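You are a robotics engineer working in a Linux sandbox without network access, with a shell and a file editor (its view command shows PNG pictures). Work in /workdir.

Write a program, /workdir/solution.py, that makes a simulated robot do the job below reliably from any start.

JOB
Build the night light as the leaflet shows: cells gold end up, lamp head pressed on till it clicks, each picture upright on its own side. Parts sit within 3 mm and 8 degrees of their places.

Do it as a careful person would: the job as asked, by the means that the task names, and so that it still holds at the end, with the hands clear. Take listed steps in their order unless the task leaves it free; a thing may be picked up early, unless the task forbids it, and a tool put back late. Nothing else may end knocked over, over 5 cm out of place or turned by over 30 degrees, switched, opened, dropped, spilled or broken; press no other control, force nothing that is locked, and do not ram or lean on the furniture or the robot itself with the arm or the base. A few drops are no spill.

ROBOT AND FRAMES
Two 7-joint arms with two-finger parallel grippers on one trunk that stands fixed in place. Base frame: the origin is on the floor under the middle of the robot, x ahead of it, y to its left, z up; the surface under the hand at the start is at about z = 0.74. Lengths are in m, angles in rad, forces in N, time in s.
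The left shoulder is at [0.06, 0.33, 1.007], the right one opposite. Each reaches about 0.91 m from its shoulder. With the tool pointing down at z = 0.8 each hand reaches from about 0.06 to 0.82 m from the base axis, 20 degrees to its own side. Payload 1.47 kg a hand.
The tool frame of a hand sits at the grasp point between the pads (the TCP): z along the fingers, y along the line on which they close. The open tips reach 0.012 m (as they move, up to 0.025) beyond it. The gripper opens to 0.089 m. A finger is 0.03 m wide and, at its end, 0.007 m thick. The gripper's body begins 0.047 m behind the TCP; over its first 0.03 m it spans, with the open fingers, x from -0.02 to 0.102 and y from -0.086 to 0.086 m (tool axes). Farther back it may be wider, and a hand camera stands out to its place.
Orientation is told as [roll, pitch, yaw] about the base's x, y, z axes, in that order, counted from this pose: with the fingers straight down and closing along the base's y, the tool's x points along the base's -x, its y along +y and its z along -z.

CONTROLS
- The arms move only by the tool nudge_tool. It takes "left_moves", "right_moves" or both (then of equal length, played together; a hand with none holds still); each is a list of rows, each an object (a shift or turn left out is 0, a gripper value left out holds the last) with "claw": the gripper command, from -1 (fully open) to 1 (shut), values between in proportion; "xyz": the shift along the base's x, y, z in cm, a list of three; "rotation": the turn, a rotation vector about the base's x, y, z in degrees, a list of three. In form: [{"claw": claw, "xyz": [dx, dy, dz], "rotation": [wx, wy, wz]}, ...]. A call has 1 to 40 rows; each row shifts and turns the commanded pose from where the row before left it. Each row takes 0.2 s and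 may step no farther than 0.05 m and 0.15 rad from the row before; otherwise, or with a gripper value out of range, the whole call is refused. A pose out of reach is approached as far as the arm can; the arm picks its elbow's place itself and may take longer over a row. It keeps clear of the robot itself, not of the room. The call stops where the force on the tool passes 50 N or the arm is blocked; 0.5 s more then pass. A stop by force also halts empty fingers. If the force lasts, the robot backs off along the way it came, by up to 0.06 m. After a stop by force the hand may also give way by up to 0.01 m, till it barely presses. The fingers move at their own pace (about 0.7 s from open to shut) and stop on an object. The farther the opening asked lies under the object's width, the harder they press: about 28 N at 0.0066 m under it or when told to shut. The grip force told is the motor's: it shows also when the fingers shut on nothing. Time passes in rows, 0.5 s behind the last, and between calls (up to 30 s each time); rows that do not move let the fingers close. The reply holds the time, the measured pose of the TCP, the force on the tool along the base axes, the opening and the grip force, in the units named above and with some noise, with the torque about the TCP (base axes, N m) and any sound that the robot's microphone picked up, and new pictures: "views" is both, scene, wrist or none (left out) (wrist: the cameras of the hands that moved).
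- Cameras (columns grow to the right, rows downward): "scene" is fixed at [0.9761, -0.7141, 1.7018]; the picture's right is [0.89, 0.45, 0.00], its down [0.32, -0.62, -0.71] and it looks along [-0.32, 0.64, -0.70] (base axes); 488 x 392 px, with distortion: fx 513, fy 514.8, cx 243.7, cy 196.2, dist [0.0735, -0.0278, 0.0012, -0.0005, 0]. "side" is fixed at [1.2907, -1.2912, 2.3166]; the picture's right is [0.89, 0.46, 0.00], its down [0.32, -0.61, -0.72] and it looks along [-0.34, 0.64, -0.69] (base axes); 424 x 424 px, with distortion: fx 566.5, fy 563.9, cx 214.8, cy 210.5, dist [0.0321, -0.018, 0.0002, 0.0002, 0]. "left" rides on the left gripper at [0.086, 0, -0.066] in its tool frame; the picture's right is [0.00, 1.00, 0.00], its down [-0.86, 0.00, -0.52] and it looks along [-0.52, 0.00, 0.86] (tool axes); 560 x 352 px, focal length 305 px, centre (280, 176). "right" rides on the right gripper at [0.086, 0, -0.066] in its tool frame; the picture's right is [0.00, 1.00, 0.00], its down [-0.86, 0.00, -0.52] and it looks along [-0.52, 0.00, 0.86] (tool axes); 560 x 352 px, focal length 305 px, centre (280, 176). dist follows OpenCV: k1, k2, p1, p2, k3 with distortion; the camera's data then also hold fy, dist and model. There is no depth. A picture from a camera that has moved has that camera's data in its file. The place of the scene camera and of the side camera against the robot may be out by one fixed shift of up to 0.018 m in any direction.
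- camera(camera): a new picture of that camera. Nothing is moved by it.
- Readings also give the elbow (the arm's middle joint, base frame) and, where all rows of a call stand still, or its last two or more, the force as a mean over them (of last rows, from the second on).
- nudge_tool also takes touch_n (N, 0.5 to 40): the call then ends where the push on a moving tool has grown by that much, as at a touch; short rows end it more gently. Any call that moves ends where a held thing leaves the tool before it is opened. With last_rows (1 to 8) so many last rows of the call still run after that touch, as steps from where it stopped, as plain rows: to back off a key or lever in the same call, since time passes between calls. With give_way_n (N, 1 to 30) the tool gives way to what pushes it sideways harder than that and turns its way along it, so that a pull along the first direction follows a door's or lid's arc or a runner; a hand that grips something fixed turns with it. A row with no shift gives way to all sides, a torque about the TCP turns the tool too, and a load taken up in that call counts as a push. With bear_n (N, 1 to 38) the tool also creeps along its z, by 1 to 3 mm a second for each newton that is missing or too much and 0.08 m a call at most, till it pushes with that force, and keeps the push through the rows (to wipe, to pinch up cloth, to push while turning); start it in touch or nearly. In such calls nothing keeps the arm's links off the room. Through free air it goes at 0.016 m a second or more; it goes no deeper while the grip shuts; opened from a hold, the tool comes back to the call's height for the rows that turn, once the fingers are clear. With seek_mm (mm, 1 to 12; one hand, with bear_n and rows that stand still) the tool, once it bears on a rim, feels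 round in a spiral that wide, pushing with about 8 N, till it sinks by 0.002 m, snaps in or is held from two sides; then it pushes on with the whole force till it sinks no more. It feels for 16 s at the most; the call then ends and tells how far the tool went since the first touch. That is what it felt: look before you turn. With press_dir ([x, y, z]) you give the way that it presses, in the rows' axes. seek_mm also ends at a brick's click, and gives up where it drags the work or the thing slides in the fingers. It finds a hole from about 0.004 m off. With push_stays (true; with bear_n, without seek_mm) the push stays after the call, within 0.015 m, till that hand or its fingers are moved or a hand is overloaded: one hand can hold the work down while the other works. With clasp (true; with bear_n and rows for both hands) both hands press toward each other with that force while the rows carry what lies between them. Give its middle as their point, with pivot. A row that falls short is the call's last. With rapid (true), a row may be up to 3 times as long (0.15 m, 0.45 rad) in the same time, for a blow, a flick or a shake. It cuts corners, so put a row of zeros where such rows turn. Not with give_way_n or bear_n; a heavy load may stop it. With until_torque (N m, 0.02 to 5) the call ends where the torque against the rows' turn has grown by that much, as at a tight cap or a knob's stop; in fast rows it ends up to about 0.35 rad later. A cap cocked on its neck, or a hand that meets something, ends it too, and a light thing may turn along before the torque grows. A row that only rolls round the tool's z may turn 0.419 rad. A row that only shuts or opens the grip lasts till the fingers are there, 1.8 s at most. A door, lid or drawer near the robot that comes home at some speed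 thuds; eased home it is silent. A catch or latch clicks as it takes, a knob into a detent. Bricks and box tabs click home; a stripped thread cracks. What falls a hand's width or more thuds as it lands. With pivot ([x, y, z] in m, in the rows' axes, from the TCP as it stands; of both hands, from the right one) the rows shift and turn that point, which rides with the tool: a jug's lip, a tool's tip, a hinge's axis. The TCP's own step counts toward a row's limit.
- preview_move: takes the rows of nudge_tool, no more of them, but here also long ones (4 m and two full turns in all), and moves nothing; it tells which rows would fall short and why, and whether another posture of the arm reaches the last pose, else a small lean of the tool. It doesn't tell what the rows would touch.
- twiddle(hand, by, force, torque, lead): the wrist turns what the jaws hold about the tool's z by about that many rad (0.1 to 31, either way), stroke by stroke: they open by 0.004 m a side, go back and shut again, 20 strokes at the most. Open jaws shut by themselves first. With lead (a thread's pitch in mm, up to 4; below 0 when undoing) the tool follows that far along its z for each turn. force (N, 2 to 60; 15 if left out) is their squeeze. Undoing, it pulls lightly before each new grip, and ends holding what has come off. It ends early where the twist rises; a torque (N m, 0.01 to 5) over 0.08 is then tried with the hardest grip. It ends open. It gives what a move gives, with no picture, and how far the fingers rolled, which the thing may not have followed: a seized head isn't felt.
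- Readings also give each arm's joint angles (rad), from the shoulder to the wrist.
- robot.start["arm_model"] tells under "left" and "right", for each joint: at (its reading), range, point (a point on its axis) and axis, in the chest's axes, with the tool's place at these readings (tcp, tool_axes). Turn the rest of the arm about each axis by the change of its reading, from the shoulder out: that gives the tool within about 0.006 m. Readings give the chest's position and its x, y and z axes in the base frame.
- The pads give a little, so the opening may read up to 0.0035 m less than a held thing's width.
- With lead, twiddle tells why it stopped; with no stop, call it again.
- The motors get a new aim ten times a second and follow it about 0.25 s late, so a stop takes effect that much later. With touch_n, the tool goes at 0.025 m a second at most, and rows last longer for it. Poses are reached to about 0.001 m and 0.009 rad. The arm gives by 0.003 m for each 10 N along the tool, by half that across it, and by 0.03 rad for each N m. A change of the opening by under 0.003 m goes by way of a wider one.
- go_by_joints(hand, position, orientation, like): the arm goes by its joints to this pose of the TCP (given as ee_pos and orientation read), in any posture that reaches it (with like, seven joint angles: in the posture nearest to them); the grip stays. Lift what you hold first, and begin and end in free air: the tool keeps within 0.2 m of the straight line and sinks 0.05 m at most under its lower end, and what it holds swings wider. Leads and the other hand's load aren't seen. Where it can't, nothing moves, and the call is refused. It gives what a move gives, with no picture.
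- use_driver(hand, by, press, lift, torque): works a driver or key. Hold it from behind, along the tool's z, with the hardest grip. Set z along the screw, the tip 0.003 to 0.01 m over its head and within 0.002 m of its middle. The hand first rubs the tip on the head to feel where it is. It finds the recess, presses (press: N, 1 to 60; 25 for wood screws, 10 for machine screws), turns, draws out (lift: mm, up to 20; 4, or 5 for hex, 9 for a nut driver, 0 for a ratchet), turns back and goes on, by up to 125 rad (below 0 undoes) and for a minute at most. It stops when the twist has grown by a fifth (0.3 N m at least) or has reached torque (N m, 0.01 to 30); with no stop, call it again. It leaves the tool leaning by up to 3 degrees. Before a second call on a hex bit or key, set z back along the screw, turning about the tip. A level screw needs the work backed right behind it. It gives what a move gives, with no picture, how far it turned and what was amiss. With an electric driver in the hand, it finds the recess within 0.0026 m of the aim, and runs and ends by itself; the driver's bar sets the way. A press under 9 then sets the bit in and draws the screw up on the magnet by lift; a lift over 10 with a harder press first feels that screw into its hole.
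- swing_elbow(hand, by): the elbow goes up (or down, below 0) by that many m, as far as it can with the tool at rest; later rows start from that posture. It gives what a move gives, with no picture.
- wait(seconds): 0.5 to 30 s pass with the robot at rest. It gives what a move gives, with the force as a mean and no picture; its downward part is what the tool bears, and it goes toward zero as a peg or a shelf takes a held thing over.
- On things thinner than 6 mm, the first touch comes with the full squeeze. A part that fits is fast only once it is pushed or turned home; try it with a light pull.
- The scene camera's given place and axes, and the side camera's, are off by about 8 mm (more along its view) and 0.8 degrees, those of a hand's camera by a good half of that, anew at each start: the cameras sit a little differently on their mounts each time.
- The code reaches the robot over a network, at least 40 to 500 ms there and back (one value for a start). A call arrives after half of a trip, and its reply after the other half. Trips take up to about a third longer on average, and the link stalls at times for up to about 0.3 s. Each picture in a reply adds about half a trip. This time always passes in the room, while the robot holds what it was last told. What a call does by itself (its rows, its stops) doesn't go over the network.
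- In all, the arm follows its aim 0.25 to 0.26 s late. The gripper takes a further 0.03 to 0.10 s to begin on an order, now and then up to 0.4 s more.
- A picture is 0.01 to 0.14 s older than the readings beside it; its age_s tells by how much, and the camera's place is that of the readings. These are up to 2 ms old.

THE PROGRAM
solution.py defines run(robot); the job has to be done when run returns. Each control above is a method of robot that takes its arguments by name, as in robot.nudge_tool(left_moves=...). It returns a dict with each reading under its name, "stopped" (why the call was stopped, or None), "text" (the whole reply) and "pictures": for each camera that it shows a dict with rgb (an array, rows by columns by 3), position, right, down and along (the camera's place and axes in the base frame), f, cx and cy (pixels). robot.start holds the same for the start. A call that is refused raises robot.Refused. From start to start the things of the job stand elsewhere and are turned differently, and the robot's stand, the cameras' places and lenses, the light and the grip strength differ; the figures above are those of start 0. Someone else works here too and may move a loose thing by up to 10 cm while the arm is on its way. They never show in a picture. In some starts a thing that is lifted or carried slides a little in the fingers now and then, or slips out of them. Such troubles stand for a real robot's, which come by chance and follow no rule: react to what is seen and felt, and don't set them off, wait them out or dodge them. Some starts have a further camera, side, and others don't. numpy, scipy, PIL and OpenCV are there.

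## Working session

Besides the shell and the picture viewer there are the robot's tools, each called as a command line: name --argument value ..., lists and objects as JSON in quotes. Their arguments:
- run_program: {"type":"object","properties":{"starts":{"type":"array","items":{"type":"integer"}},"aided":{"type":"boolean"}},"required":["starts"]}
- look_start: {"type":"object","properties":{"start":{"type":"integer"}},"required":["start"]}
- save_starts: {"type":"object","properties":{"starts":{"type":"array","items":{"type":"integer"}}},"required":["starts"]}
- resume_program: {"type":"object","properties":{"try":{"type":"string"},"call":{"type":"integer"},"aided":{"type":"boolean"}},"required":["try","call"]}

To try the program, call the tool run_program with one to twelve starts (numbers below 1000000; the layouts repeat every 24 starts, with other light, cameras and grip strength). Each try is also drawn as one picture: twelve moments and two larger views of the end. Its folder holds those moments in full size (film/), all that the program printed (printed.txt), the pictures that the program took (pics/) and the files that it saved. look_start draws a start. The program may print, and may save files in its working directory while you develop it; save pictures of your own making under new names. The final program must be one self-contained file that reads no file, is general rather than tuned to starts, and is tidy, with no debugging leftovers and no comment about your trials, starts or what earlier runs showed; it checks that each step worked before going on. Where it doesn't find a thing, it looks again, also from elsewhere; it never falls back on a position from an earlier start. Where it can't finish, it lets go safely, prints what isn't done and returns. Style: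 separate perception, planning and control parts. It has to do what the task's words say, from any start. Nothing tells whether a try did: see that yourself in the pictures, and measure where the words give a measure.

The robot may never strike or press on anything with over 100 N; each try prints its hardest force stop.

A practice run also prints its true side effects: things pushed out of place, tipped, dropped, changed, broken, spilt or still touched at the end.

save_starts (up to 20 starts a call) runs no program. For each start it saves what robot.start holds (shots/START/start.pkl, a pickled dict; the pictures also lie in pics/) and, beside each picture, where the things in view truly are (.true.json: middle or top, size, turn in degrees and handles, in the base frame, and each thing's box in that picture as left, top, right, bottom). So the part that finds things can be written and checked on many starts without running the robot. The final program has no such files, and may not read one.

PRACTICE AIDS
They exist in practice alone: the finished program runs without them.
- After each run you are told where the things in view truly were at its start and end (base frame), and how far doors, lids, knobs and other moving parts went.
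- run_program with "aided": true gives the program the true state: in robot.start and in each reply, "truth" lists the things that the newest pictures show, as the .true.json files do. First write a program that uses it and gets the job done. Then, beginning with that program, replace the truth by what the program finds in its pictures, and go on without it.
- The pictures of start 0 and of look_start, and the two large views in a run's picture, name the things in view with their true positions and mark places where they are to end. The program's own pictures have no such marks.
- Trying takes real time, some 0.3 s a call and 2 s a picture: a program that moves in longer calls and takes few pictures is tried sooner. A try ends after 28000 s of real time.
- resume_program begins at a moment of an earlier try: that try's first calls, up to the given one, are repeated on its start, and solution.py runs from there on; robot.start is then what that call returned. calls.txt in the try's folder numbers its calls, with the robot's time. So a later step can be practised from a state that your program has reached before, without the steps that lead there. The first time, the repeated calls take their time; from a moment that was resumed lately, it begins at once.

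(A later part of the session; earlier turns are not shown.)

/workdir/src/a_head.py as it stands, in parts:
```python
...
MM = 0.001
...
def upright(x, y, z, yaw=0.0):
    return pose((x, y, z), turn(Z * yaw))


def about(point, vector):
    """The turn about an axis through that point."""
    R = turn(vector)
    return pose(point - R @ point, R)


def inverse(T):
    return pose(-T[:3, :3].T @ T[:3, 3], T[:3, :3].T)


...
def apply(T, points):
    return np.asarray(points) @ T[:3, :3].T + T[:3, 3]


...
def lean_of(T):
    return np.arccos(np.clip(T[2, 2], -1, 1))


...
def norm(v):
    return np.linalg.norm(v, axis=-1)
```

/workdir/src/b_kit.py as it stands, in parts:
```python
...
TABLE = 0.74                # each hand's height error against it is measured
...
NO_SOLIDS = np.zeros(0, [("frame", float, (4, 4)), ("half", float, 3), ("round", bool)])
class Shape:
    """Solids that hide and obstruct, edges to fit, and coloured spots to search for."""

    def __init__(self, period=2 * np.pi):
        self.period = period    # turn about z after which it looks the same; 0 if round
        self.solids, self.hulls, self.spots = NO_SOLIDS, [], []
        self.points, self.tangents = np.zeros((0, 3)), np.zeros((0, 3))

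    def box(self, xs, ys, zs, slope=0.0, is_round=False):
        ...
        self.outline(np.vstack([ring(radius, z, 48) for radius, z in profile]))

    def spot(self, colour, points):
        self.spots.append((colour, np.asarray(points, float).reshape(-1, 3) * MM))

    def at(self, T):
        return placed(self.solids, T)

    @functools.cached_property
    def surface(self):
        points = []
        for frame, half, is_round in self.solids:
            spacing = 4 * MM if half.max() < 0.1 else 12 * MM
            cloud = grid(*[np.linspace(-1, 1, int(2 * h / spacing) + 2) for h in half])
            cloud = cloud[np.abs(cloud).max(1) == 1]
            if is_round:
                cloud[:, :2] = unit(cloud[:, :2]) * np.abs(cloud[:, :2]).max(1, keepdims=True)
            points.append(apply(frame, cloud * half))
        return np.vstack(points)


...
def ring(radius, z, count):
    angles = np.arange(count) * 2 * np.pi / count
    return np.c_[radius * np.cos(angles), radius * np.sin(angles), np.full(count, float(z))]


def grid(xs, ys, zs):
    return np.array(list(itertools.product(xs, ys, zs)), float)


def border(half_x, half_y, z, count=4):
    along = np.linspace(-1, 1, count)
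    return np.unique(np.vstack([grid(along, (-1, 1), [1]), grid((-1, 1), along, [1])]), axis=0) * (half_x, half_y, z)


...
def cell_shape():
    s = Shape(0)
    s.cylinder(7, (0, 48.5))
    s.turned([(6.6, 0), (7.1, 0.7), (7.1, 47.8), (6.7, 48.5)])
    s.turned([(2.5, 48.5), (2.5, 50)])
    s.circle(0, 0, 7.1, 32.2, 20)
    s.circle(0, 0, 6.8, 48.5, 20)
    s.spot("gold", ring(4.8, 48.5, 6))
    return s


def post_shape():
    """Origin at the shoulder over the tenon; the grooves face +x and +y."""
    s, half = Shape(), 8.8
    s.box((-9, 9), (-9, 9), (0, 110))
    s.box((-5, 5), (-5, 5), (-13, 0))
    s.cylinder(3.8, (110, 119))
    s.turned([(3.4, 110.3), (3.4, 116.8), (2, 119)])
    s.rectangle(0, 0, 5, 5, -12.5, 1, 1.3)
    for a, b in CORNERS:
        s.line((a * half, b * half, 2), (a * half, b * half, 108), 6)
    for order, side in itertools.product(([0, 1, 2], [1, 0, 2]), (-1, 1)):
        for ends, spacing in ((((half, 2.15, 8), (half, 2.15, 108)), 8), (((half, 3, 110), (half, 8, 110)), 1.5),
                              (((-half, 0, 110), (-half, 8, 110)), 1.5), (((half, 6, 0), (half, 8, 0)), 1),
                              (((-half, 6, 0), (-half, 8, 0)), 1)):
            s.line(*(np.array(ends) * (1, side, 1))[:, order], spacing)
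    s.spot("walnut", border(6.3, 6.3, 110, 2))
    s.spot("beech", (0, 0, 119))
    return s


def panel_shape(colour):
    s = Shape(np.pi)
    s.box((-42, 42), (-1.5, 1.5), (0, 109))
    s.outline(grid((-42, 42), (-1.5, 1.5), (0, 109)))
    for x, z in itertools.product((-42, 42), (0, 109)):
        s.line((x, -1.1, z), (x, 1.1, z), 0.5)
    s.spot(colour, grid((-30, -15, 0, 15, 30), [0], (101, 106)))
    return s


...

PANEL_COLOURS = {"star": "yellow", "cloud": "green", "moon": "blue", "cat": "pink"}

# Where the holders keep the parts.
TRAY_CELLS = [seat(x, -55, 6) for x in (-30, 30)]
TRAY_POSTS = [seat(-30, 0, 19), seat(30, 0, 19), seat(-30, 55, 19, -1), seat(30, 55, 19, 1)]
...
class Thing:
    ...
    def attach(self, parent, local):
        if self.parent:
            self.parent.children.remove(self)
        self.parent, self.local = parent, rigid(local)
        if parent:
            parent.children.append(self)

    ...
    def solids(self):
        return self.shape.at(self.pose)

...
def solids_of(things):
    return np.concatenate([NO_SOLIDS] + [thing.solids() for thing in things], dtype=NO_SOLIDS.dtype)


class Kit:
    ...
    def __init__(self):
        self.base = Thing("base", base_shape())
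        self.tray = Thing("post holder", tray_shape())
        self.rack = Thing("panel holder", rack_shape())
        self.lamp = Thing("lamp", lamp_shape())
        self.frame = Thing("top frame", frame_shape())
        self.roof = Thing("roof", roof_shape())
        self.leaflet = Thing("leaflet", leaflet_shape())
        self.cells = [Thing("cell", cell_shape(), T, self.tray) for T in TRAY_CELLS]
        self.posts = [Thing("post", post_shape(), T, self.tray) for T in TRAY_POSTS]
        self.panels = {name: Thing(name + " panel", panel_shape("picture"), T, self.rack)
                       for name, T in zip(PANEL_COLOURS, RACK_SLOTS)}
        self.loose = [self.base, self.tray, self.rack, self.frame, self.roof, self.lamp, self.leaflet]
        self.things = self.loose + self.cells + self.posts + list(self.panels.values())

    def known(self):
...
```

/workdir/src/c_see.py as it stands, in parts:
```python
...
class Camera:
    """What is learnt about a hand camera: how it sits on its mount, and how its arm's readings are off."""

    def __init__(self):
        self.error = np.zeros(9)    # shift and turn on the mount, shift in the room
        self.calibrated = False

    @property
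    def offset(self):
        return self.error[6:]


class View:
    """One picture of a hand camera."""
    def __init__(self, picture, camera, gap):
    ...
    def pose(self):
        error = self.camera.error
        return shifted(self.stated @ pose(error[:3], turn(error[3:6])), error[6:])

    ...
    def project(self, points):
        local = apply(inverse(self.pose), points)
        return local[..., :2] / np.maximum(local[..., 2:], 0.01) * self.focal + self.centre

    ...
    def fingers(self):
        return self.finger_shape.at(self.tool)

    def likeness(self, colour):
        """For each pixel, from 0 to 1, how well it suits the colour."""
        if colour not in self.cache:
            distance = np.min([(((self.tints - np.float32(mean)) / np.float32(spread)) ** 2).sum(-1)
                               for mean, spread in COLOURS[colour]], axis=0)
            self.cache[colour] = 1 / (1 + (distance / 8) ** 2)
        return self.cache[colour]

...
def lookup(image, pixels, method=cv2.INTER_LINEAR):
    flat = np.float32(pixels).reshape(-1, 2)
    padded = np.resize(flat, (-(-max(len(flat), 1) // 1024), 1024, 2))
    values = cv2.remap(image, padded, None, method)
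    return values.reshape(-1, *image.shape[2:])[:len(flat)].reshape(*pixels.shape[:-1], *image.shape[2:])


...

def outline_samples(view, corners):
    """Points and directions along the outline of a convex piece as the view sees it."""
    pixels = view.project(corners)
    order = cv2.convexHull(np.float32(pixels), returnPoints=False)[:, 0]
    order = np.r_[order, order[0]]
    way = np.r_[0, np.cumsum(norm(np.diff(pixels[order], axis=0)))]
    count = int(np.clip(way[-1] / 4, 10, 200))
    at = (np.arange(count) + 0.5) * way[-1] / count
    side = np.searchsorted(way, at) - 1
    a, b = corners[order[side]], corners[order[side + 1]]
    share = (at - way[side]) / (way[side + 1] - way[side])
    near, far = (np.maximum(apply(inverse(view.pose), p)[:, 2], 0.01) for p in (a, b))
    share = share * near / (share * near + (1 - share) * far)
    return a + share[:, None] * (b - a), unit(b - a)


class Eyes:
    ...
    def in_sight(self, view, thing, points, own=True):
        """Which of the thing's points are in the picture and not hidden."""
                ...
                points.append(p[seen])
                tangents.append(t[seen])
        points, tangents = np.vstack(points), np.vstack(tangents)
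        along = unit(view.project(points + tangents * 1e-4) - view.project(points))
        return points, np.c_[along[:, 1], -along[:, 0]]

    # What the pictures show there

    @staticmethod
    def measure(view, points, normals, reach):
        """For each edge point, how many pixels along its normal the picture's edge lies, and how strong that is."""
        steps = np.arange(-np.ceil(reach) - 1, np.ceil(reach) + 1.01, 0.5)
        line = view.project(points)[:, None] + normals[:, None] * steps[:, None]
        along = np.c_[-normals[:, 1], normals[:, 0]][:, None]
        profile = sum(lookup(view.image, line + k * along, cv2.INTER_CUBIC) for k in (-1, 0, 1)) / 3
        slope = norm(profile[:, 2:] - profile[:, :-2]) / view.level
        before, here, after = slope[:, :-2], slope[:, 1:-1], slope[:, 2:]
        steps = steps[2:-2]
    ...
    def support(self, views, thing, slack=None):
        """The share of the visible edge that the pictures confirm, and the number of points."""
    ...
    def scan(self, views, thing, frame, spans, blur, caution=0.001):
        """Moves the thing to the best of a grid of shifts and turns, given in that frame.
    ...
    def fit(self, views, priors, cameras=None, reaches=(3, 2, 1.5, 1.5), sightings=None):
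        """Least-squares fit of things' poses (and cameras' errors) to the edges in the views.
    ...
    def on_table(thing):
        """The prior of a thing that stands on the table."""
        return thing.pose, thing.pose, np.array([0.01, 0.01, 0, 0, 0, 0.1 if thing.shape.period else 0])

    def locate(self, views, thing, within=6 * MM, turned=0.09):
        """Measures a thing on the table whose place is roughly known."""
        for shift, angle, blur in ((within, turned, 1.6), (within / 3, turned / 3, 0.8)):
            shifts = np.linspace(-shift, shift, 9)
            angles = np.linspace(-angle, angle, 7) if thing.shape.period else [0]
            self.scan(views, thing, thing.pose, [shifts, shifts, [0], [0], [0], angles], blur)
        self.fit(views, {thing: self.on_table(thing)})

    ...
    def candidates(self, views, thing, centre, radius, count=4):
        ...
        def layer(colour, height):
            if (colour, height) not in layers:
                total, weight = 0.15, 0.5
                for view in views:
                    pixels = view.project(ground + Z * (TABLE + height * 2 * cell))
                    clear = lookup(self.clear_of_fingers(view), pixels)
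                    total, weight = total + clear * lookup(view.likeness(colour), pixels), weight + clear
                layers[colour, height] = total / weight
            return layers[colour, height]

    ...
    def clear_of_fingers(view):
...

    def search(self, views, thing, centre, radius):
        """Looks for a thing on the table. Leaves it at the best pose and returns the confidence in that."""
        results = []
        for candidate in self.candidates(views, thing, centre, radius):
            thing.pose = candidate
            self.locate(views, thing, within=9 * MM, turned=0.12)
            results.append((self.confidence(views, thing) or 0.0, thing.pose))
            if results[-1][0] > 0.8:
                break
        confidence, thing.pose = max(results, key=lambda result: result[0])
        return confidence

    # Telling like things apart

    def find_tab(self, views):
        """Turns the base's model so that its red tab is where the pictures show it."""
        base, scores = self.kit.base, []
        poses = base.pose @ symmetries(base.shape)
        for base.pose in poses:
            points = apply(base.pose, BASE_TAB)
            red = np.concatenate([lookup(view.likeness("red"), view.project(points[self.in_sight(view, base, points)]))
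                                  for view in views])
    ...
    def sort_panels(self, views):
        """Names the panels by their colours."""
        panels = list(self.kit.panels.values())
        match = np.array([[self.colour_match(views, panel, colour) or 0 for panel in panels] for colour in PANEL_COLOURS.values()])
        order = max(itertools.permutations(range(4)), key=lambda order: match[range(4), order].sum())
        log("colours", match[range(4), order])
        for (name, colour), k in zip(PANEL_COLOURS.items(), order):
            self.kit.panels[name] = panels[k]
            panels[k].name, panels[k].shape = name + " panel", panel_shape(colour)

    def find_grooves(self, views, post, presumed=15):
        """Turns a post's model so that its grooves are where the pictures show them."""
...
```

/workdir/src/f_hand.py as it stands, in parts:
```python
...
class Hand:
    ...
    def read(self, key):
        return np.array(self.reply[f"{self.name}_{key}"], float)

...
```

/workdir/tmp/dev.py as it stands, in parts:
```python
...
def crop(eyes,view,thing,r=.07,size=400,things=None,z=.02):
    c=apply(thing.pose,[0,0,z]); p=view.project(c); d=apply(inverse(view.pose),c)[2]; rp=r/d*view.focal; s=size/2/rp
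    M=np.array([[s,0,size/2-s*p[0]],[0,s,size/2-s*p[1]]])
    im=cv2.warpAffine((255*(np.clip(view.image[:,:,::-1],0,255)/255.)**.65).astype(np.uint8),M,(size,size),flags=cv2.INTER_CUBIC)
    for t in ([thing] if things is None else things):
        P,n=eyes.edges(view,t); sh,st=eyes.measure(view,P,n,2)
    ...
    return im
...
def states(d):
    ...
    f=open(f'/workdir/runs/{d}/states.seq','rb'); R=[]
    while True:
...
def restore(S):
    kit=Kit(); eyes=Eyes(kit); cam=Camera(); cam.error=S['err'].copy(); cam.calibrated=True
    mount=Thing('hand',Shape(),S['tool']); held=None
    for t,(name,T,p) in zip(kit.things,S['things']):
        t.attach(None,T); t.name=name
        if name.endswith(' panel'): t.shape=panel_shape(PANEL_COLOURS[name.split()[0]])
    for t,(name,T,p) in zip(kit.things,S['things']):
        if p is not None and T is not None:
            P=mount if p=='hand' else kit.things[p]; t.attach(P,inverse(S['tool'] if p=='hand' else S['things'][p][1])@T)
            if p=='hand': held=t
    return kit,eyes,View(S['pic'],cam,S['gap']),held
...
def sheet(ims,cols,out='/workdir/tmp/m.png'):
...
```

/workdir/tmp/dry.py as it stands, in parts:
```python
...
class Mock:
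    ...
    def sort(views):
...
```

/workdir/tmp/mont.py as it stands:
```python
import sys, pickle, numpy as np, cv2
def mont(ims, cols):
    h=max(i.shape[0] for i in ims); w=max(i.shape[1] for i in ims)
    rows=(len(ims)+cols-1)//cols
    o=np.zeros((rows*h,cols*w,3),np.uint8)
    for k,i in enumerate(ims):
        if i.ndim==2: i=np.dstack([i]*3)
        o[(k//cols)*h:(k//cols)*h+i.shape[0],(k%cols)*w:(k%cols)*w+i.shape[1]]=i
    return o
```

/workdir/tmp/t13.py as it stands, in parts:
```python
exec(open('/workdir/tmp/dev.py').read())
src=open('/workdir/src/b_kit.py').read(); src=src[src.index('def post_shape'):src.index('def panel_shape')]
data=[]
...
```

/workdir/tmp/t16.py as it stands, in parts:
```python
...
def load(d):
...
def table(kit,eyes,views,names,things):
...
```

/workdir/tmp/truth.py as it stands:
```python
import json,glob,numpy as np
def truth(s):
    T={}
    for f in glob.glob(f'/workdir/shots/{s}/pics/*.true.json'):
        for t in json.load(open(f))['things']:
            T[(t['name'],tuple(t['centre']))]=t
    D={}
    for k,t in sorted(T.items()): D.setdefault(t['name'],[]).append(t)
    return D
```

```bash
cd /workdir && cat > tmp/t19.py <<'E'
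exec(open('/workdir/tmp/dev.py').read())
xs=np.arange(-41.5,42,1.); zs=np.arange(108.5,0,-1.)
G=np.array([[(x,0,z) for x in xs] for z in zs])*MM
best={n:[] for n in PANEL_COLOURS}
for d in ['013_start%d'%k for k in (104,106,107,108,110,111,112,113,114,115)]:
    for S in states(d):
        kit=None
        for k,(name,T,p) in enumerate(S['things']):
            if not name.endswith(' panel') or T is None: continue
            pic=S['pic']; e=apply(inverse(T),pic['position'])-[0,0,.055]; area=abs(e[1])/norm(e)**3
            if area<12: continue
            if kit is None: kit,eyes,view,held=restore(S)
            t=kit.things[k]; P=apply(T,(G+[0,np.sign(e[1])*.0015,0]).reshape(-1,3)); vis=eyes.in_sight(view,t,P,own=False).reshape(G.shape[:2])
            if vis.mean()<.5: continue
            px=view.project(P).reshape(*G.shape[:2],2); im=lookup(view.image,px)/view.level*150; ti=lookup(view.tints,px)
            if e[1]>0: im,ti,vis=im[:,::-1],ti[:,::-1],vis[:,::-1]   # as the viewer sees it
            best[name.split()[0]].append((area*vis.mean()**4,im,ti,vis,d,np.sign(e[1])))
pickle.dump(best,open('tmp/pan.pkl','wb'))
ims=[]
for n,L in best.items():
    L.sort(key=lambda a:-a[0]); print(n,len(L))
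    L=L[:60:6]
    for a in L+[None]*(10-len(L)):
        ims.append(np.zeros((218,168,3),np.uint8) if a is None else cv2.resize(np.clip(a[1][:,:,::-1]*(.4+.6*a[3][...,None]),0,255).astype(np.uint8),None,fx=2,fy=2))
sheet(ims,10)
E
python3 tmp/t19.py; python3 - <<'E'
import json; print(json.load(open('/workdir/shots/0/pics/000_scene.true.json'))['things'][3])
E
```

```text
star 12
cloud 14
moon 2
cat 12
{'name': 'grooved post', 'centre': [0.479, 0.229, 0.812], 'size': [0.018, 0.018, 0.132], 'yaw': -42.0, 'tilt': 0, 'foot_top_z': [0.746, 0.878], 'box': [228, 139, 237, 176]}
```

View /workdir/tmp/m.png

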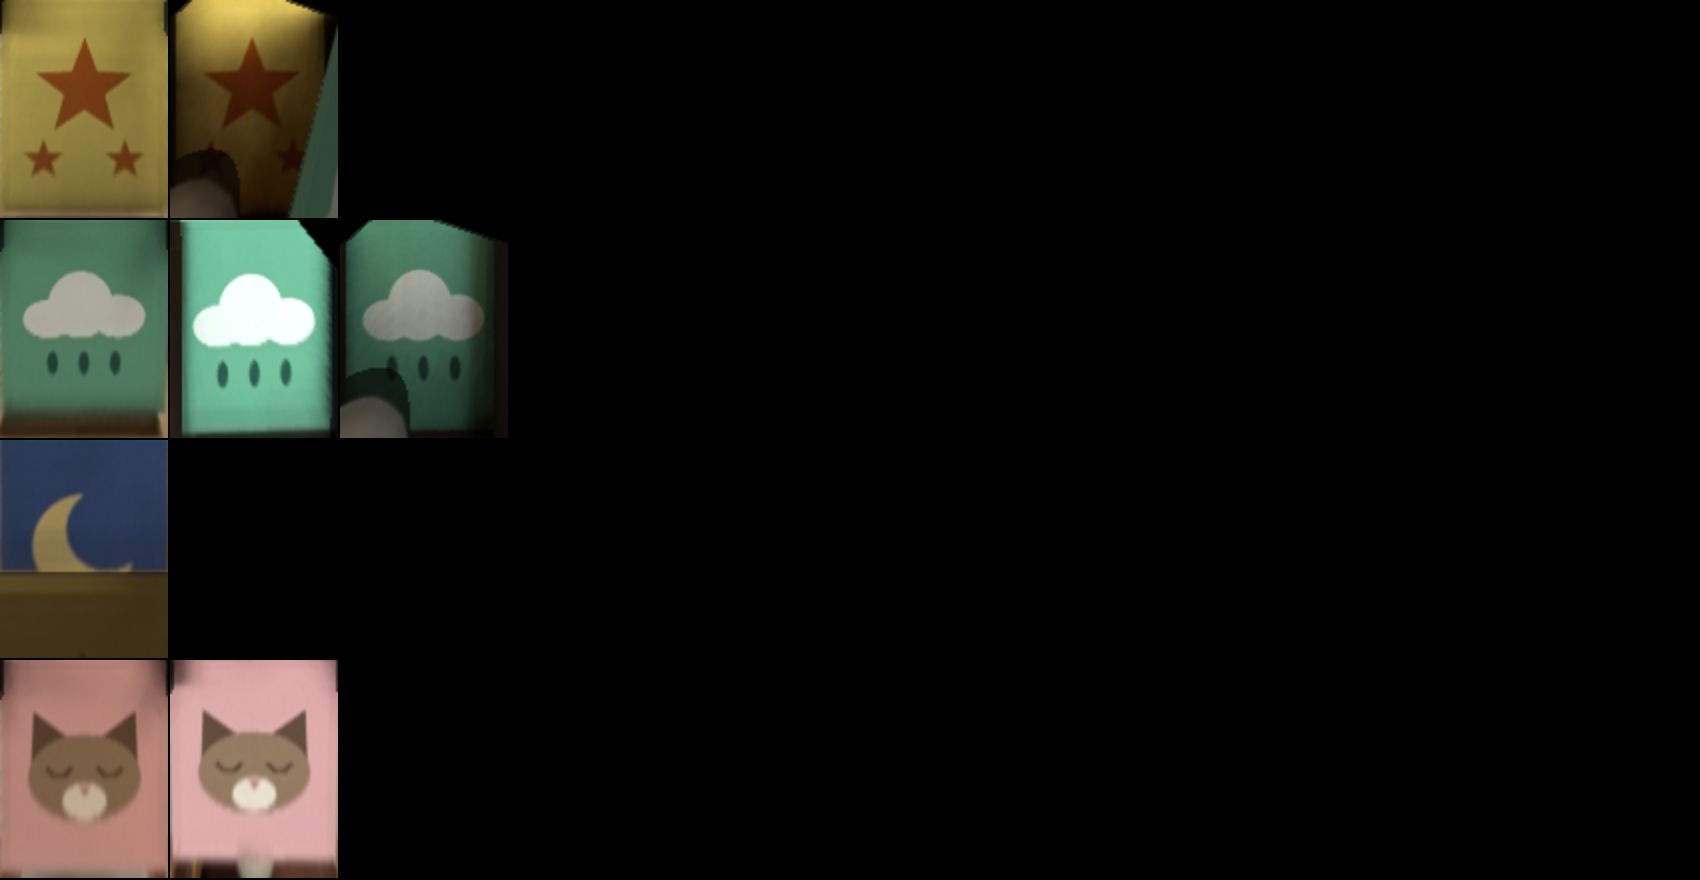

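```bash
cd /workdir && sed -i 's/if area<12: continue/if area<5 or name[0]!="m": continue/; s/if vis.mean()<.5: continue/if vis.mean()<.6: continue/; s/L=L\[:60:6\]/L=L[:10]/; s/for n,L in best.items():/for n,L in [("moon",best["moon"])]:/' tmp/t19.py && python3 tmp/t19.py
```

```text
moon 28
```

View /workdir/tmp/m.png

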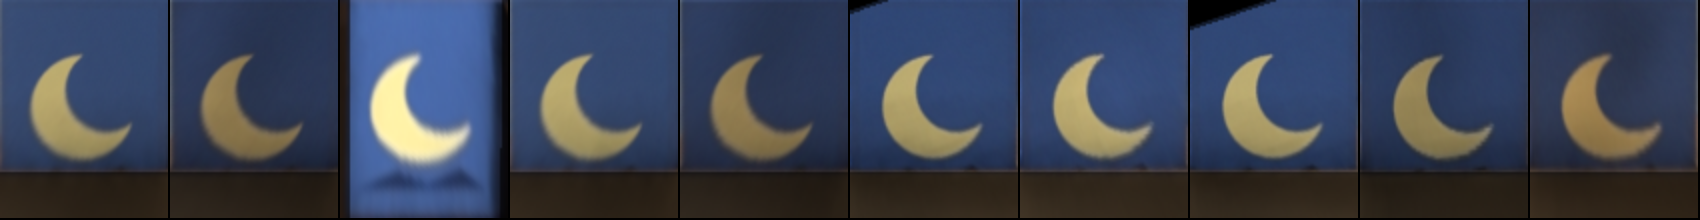

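```bash
cd /workdir && cp -r src src_v2 && python3 - <<'E'
s=open('src/b_kit.py').read()
s=s.replace('''    def __init__(self, period=2 * np.pi):
        self.period = period    # turn about z after which it looks the same; 0 if round
        self.solids, self.hulls, self.spots = NO_SOLIDS, [], []
''','''    def __init__(self, period=2 * np.pi):
        self.period = period    # turn about z after which it looks the same; 0 if round
        self.solids, self.hulls, self.spots = NO_SOLIDS, [], []
        self.motif = np.zeros((0, 3))   # points that are printed on at one end but not at the other
''')
s=s.replace('''    @functools.cached_property
    def surface(self):''','''    @functools.cached_property
    def middle(self):
        return (self.surface.min(0) + self.surface.max(0)) / 2

    @functools.cached_property
    def surface(self):''')
s=s.replace('''    s.spot("gold", ring(4.8, 48.5, 6))
''','''    s.spot("gold", np.vstack([ring(4, 46, 3), grid([0], [0], (36, 40, 44))]))
    s.spot("black", grid([0], [0], (4, 12, 20, 27)))
''')
s=s.replace('''    s.spot("walnut", border(6.3, 6.3, 110, 2))
    s.spot("beech", (0, 0, 119))
''','''    s.spot("walnut", np.vstack([border(6, 6, 107, 2), grid([0], [0], range(-6, 100, 17))]))
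    s.spot("beech", (0, 0, 117))
''')
s=s.replace('''def panel_shape(colour):
    s = Shape(np.pi)
''','''def panel_shape(colour, motif=()):
    s = Shape(np.pi)
    s.motif = np.array([(side * x, 0, z) for x, z in motif for side in (-1, 1)]) * MM
''')
s=s.replace('''    s.spot(colour, grid((-30, -15, 0, 15, 30), [0], (101, 106)))
''','''    s.spot(colour, np.vstack([grid((-34, -17, 0, 17, 34), [0], (6, 95, 104)), grid((-36, 36), [0], (30, 55, 80))]))
''')
s=s.replace('''PANEL_COLOURS = {"star": "yellow", "cloud": "green", "moon": "blue", "cat": "pink"}
''','''PANEL_COLOURS = {"star": "yellow", "cloud": "green", "moon": "blue", "cat": "pink"}
PANEL_MOTIFS = {"star": ((0, 72), (10, 68), (20, 28)), "cloud": ((8, 72), (20, 63)),
                "moon": ((0, 34), (4, 35)), "cat": ((22, 76), (2, 32))}
''')
s=s.replace('''        self.things = self.loose + self.cells + self.posts + list(self.panels.values())
''','''        self.parts = self.cells + [self.lamp] + self.posts + list(self.panels.values()) + [self.frame, self.roof]
        self.things = [self.base, self.tray, self.rack, self.leaflet] + self.parts
''')
open('src/b_kit.py','w').write(s)

s=open('src/c_see.py').read()
s=s.replace('panel_shape(colour)','panel_shape(colour, PANEL_MOTIFS[name])')
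s=s.replace('''        """The prior of a thing that stands on the table."""
        return thing.pose, thing.pose, np.array([0.01, 0.01, 0, 0, 0, 0.1 if thing.shape.period else 0])
''','''        """The prior of a thing that rests on the table."""
        turnable = thing.shape.period or lean_of(thing.pose) > 0.1
        return thing.pose, pose(thing.middle), np.array([0.01, 0.01, 0, 0, 0, 0.1 if turnable else 0])
''')
s=s.replace('''            angles = np.linspace(-angle, angle, 7) if thing.shape.period else [0]
            self.scan(views, thing, thing.pose, [''','''            _, frame, spread = self.on_table(thing)
            angles = np.linspace(-angle, angle, 7) if spread[5] else [0]
            self.scan(views, thing, frame, [''')
a=s.index('    @staticmethod\n    def clear_of_fingers'); b=s.index('    def search(self')
s=s[:a]+s[b:]
s=s.replace('lookup(self.clear_of_fingers(view), pixels)','lookup(view.clear, pixels)')
s=s.replace('''    def likeness(self, colour):''','''    def covered(self, solids, grow=2 * MM):
        """For each pixel, 1 if it shows one of the solids."""
        mask = np.zeros(self.size[::-1], np.float32)
        for frame, half, is_round in solids:
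            corners = grid(*[(-1, 1)] * 3) if not is_round else np.vstack([ring(1, z, 12) for z in (-1, 1)])
            pixels = self.project(apply(frame, corners * (half + grow)))
            cv2.fillConvexPoly(mask, cv2.convexHull(np.int32(np.clip(pixels, -4000, 4000))), 1)
        return mask

    @functools.cached_property
    def clear(self):
        return 1 - self.covered(self.fingers())

    def likeness(self, colour):''')
s=s.replace('''    # Telling like things apart
''','''    # Searching for a part that has fallen

    def evidence(self, views, colour, voxels):
        """For each voxel, from 0 to 1, how well the views agree that something unknown of that colour is there."""
        known = self.kit.known()
        alike = [thing for thing in known if thing is self.kit.leaflet or colour in dict(thing.shape.spots)]
        total, weight = 0.3 * np.log(0.1), 0.3
        for view in views:
            likeness = view.likeness(colour) * (1 - 0.55 * view.covered(solids_of(alike)))
            telling = view.clear * np.maximum(1 - 0.7 * view.covered(solids_of(known)), likeness)
            pixels = view.project(voxels)
            total, weight = total + lookup(telling * np.log(likeness + 0.04), pixels), weight + lookup(telling, pixels)
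        return np.exp(total / weight)

    def guesses(self, views, part, centre, radius, count=4):
        """Poses of any kind at which the colours suit the part, best first."""
        cell, random = 4 * MM, np.random.default_rng(0)
        corner = np.r_[centre[:2] - radius, TABLE - 2 * MM]
        size = np.array([2 * radius / cell, 2 * radius / cell, 48], int)
        voxels = np.float32(corner + cell * np.moveaxis(np.indices(size), 0, -1))
        vacant = ~within(voxels, solids_of(self.kit.known())) & (voxels[..., 2] > TABLE)
        spots = [(self.evidence(views, colour, voxels) * vacant, points - part.shape.middle)
                 for colour, points in part.shape.spots if colour != "table"]

        def score(positions, turns):
            total, matrices = 1.0, np.float32(turns.as_matrix().transpose(0, 2, 1))
            for evidence, points in spots:
                cells = np.int16(np.float32(points / cell) @ matrices + np.float32((positions - corner) / cell + 0.5)[:, None])
                values = evidence[tuple(np.moveaxis(np.clip(cells, 0, size - 1), -1, 0))]
                total = total * (values.mean(1) + 0.02) ** (len(points) / sum(len(other) for _, other in spots))
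            return total

        evidence, points = spots[0]
        chance = np.float64(evidence.ravel()) ** 4
        turns = Rotation.from_quat(random.normal(size=(150000, 4)))
        positions = random.choice(voxels.reshape(-1, 3), len(turns), p=chance / chance.sum())
        positions = positions - turns.apply(random.choice(points, len(turns)))
        best = np.argsort(-score(positions, turns))[:400]
        positions, turns = positions[best], turns[best]
        for scale in np.geomspace(1, 0.15, 12):
            jitter = random.normal(size=(len(best), 40, 6)) * scale * (np.arange(40) > 0)[:, None]
            positions = (positions[:, None] + 6 * MM * jitter[..., :3]).reshape(-1, 3)
            turns = Rotation.from_rotvec(0.15 * jitter[..., 3:].reshape(-1, 3)) * turns[np.repeat(np.arange(len(best)), 40)]
            scores = score(positions, turns).reshape(-1, 40)
            keep = scores.argmax(1) + 40 * np.arange(len(best))
            positions, turns = positions[keep], turns[keep]
        found = []
        for k in np.argsort(-scores.max(1)):
            T = pose(positions[k], turns[k].as_matrix())
            if all(norm((T - other)[:3, 3]) > 20 * MM or abs(T[:3, 2] @ other[:3, 2]) < 0.9 for other in found):
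                found.append(T)
                log("guess", T[:3, 3], T[:3, 2], scores[k].max())
                if len(found) == count:
                    break
        return [T @ pose(-part.shape.middle) for T in found]

    def snug(self, views, part, rough=False):
        """Fits a part that may lie in any way. Returns the confidence in the result."""
        spin = float(part.shape.period > 0)
        for shift, angle, blur in ((6 * MM, 0.1, 1.6), (2 * MM, 0.03, 0.8))[not rough:]:
            shifts, angles, stay = np.linspace(-shift, shift, 7), np.linspace(-angle, angle, 5), [0]
            for spans in ([shifts, shifts, shifts, stay, stay, stay], [shifts[1::2]] * 3 + [angles, angles, np.unique(angles[::2] * spin)]):
                self.scan(views, part, pose(part.middle, part.pose[:3, :3]), spans, blur)
        spread = np.array([0.003, 0.003, 0.003, 0.05, 0.05, 0.2 * spin])
        self.fit(views, {part: (part.pose, pose(part.middle, part.pose[:3, :3]), spread)})
        buried = within(apply(part.pose, part.shape.surface), solids_of(other for other in self.kit.known() if other is not part))
        sunk = apply(part.pose, part.shape.surface)[:, 2].min() < TABLE - 4 * MM
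        return 0.0 if buried.mean() > 0.35 or sunk else self.confidence(views, part) or 0.0

    def make_out(self, views, part):
        """Fits a part from a rough pose, trying it either way round. Returns the confidence in the result."""
        if part.kind == "post":     # starts with a face upwards
            part.pose = part.pose @ upright(0, 0, 0, np.arctan2(part.pose[2, 1], part.pose[2, 0]))
        self.snug(views, part, rough=True)
        rolls = (0, 0.52, 1.05) if part.kind == "post" else [0]
        poses = [part.pose @ about(part.shape.middle, Y * flip) @ upright(0, 0, 0, roll) for flip in (0, np.pi) for roll in rolls]
        results = []
        for part.pose in poses:
            confidence = self.snug(views, part, rough=True)
            if part.kind == "post":
                self.find_grooves(views, part, presumed=0)
                confidence = self.snug(views, part)
            motif = apply(part.pose, part.shape.motif.reshape(-1, 3))
            plain = [value for view in views for value in lookup(view.likeness(part.shape.spots[0][0]), view.project(
                motif[self.in_sight(view, part, motif, own=False)]))]
            merit = confidence - 0.3 * np.mean(plain or 0) + 0.3 * part.pose[2, 2] * (part.kind == "frame")
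            results.append((merit, confidence, part.pose))
        log("made out", [round(r[0], 2) for r in results])
        _, confidence, part.pose = max(results, key=lambda result: result[0])
        return confidence

    def search_fallen(self, views, part, centre, radius):
        """Looks for a part that may lie in any way. Leaves it at the best pose and returns the confidence in that."""
        results = []
        for part.pose in self.guesses(views, part, centre, radius):
            results.append((self.make_out(views, part), part.pose))
            if results[-1][0] > 0.78:
                break
        confidence, part.pose = max(results, key=lambda result: result[0])
        return confidence

    # Telling like things apart
''')
s=s.replace('''def outline_samples(view''','''def within(points, solids):
    """Which points lie inside a solid."""
    inside = np.zeros(points.shape[:-1], bool)
    for frame, half, is_round in solids:
        near = np.all(np.abs(points - np.float32(frame[:3, 3])) < np.abs(frame[:3, :3]) @ half, axis=-1)
        local = apply(inverse(frame), points[near])
        inside[near] |= np.all(np.abs(local) < half, axis=-1) & (~is_round | (norm(local[:, :2]) < half[0]))
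    return inside


def outline_samples(view''')
s=s.replace("def locate(self, views, thing, within=6 * MM,","def locate(self, views, thing, reach=6 * MM,").replace("((within, turned, 1.6), (within / 3, turned / 3, 0.8))","((reach, turned, 1.6), (reach / 3, turned / 3, 0.8))").replace("within=9 * MM","reach=9 * MM")
open('src/c_see.py','w').write(s)
s=open('src/g_move.py').read().replace("within=9 * MM","reach=9 * MM"); open('src/g_move.py','w').write(s)
s=open('src/b_kit.py').read()
s=s.replace('''    @property
    def root(self):''','''    @property
    def middle(self):
        return apply(self.pose, self.shape.middle)

    @property
    def root(self):''')
open('src/b_kit.py','w').write(s)
s=open('tmp/dev.py').read()
s=s.replace("    for t,(name,T,p) in zip(kit.things,S['things']):\n        t.attach(None,T)","    if S['things'][3][0]=='top frame': kit.things=kit.loose+kit.cells+kit.posts+list(kit.panels.values())\n    for t,(name,T,p) in zip(kit.things,S['things']):\n        t.attach(None,T)")
s=s.replace("panel_shape(PANEL_COLOURS[name.split()[0]])","panel_shape(PANEL_COLOURS[name.split()[0]],PANEL_MOTIFS[name.split()[0]])")
open('tmp/dev.py','w').write(s)
E
cat > tmp/t20.py <<'E'
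exec(open('/workdir/tmp/dev.py').read())
def log(*a): print('   ',*a) if a[0]!='grooves' else None
ims=[]
for d,c in (('013_start105',(.53,.08,0)),('013_start109',(.4,.52,0))):
    SS=[S for S in states(d) if S['name']=='lost']; kit,eyes,view,_=restore(SS[0]); views=[View(S['pic'],view.camera,S['gap']) for S in SS]
    part=[t for t in kit.things if t.pose is None][0]
    print([(t.name,)+tuple(np.round(eyes.support(views,t),2).tolist()) for t in kit.parts if t is not part])
    t0=time.time(); conf=eyes.search_fallen(views,part,np.array(c),.24); print(d,conf,part.middle,part.pose[:3,2],time.time()-t0)
    ims+=[crop(eyes,v,part,.08,400,z=part.shape.middle[2]) for v in views]
sheet(ims,4)
E
python3 tmp/t20.py
```

```text
[('cell', 0.94, 208.0), ('lamp', 0.87, 141.0), ('post', 0.81, 399.0), ('post', 0.83, 533.0), ('post', 0.9, 384.0), ('post', 0.83, 380.0), ('cloud panel', 0.86, 118.0), ('cat panel', 0.95, 114.0), ('star panel', 0.95, 118.0), ('moon panel', 0.98, 155.0), ('top frame', 0.81, 318.0), ('roof', 0.96, 232.0)]
    guess [0.504 0.052 0.749] [0.943 0.298 0.151] 0.8722591300822781
    guess [0.506 0.052 0.755] [ 0.858  0.318 -0.403] 0.8708942562460836
    guess [0.509 0.052 0.76 ] [ 0.555  0.332 -0.763] 0.850669967978983
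    guess [0.511 0.055 0.77 ] [ 0.218  0.056 -0.974] 0.8276139677414776
    made out [np.float64(0.84), np.float64(0.4)]
013_start105 0.8361540058338358 [0.506 0.051 0.747] [ 0.964  0.267 -0.005] 4.6749279499053955
[('cell', 0.0, 0.0), ('cell', 0.0, 0.0), ('lamp', 1.0, 103.0), ('post', 0.95, 337.0), ('post', 0.86, 167.0), ('post', 0.33, 129.0), ('moon panel', 1.0, 124.0), ('star panel', 0.99, 125.0), ('cat panel', 0.96, 127.0), ('cloud panel', 0.98, 102.0), ('top frame', 0.92, 263.0), ('roof', 0.96, 198.0)]
    guess [0.692 0.485 0.783] [-0.997  0.022  0.074] 0.6412605994431425
    guess [0.678 0.5   0.777] [-0.998  0.028  0.056] 0.6353581061158585
    guess [0.673 0.498 0.815] [ 0.811 -0.156 -0.564] 0.6343971384855921
    guess [0.683 0.494 0.811] [-0.905 -0.1   -0.414] 0.6302610064737003
    made out [np.float64(0.4), np.float64(0.43), np.float64(0.47), np.float64(0.35), np.float64(0.37), np.float64(0.38)]
    made out [np.float64(0.0), np.float64(0.0), np.float64(0.0), np.float64(0.39), np.float64(0.0), np.float64(0.0)]
    made out [np.float64(0.5), np.float64(0.45), np.float64(0.45), np.float64(0.54), np.float64(0.48), np.float64(0.39)]
    made out [np.float64(0.42), np.float64(0.0), np.float64(0.51), np.float64(0.0), np.float64(0.29), np.float64(0.36)]
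013_start109 0.5359960726537687 [0.662 0.516 0.807] [-0.722  0.027  0.691] 30.044928789138794
```

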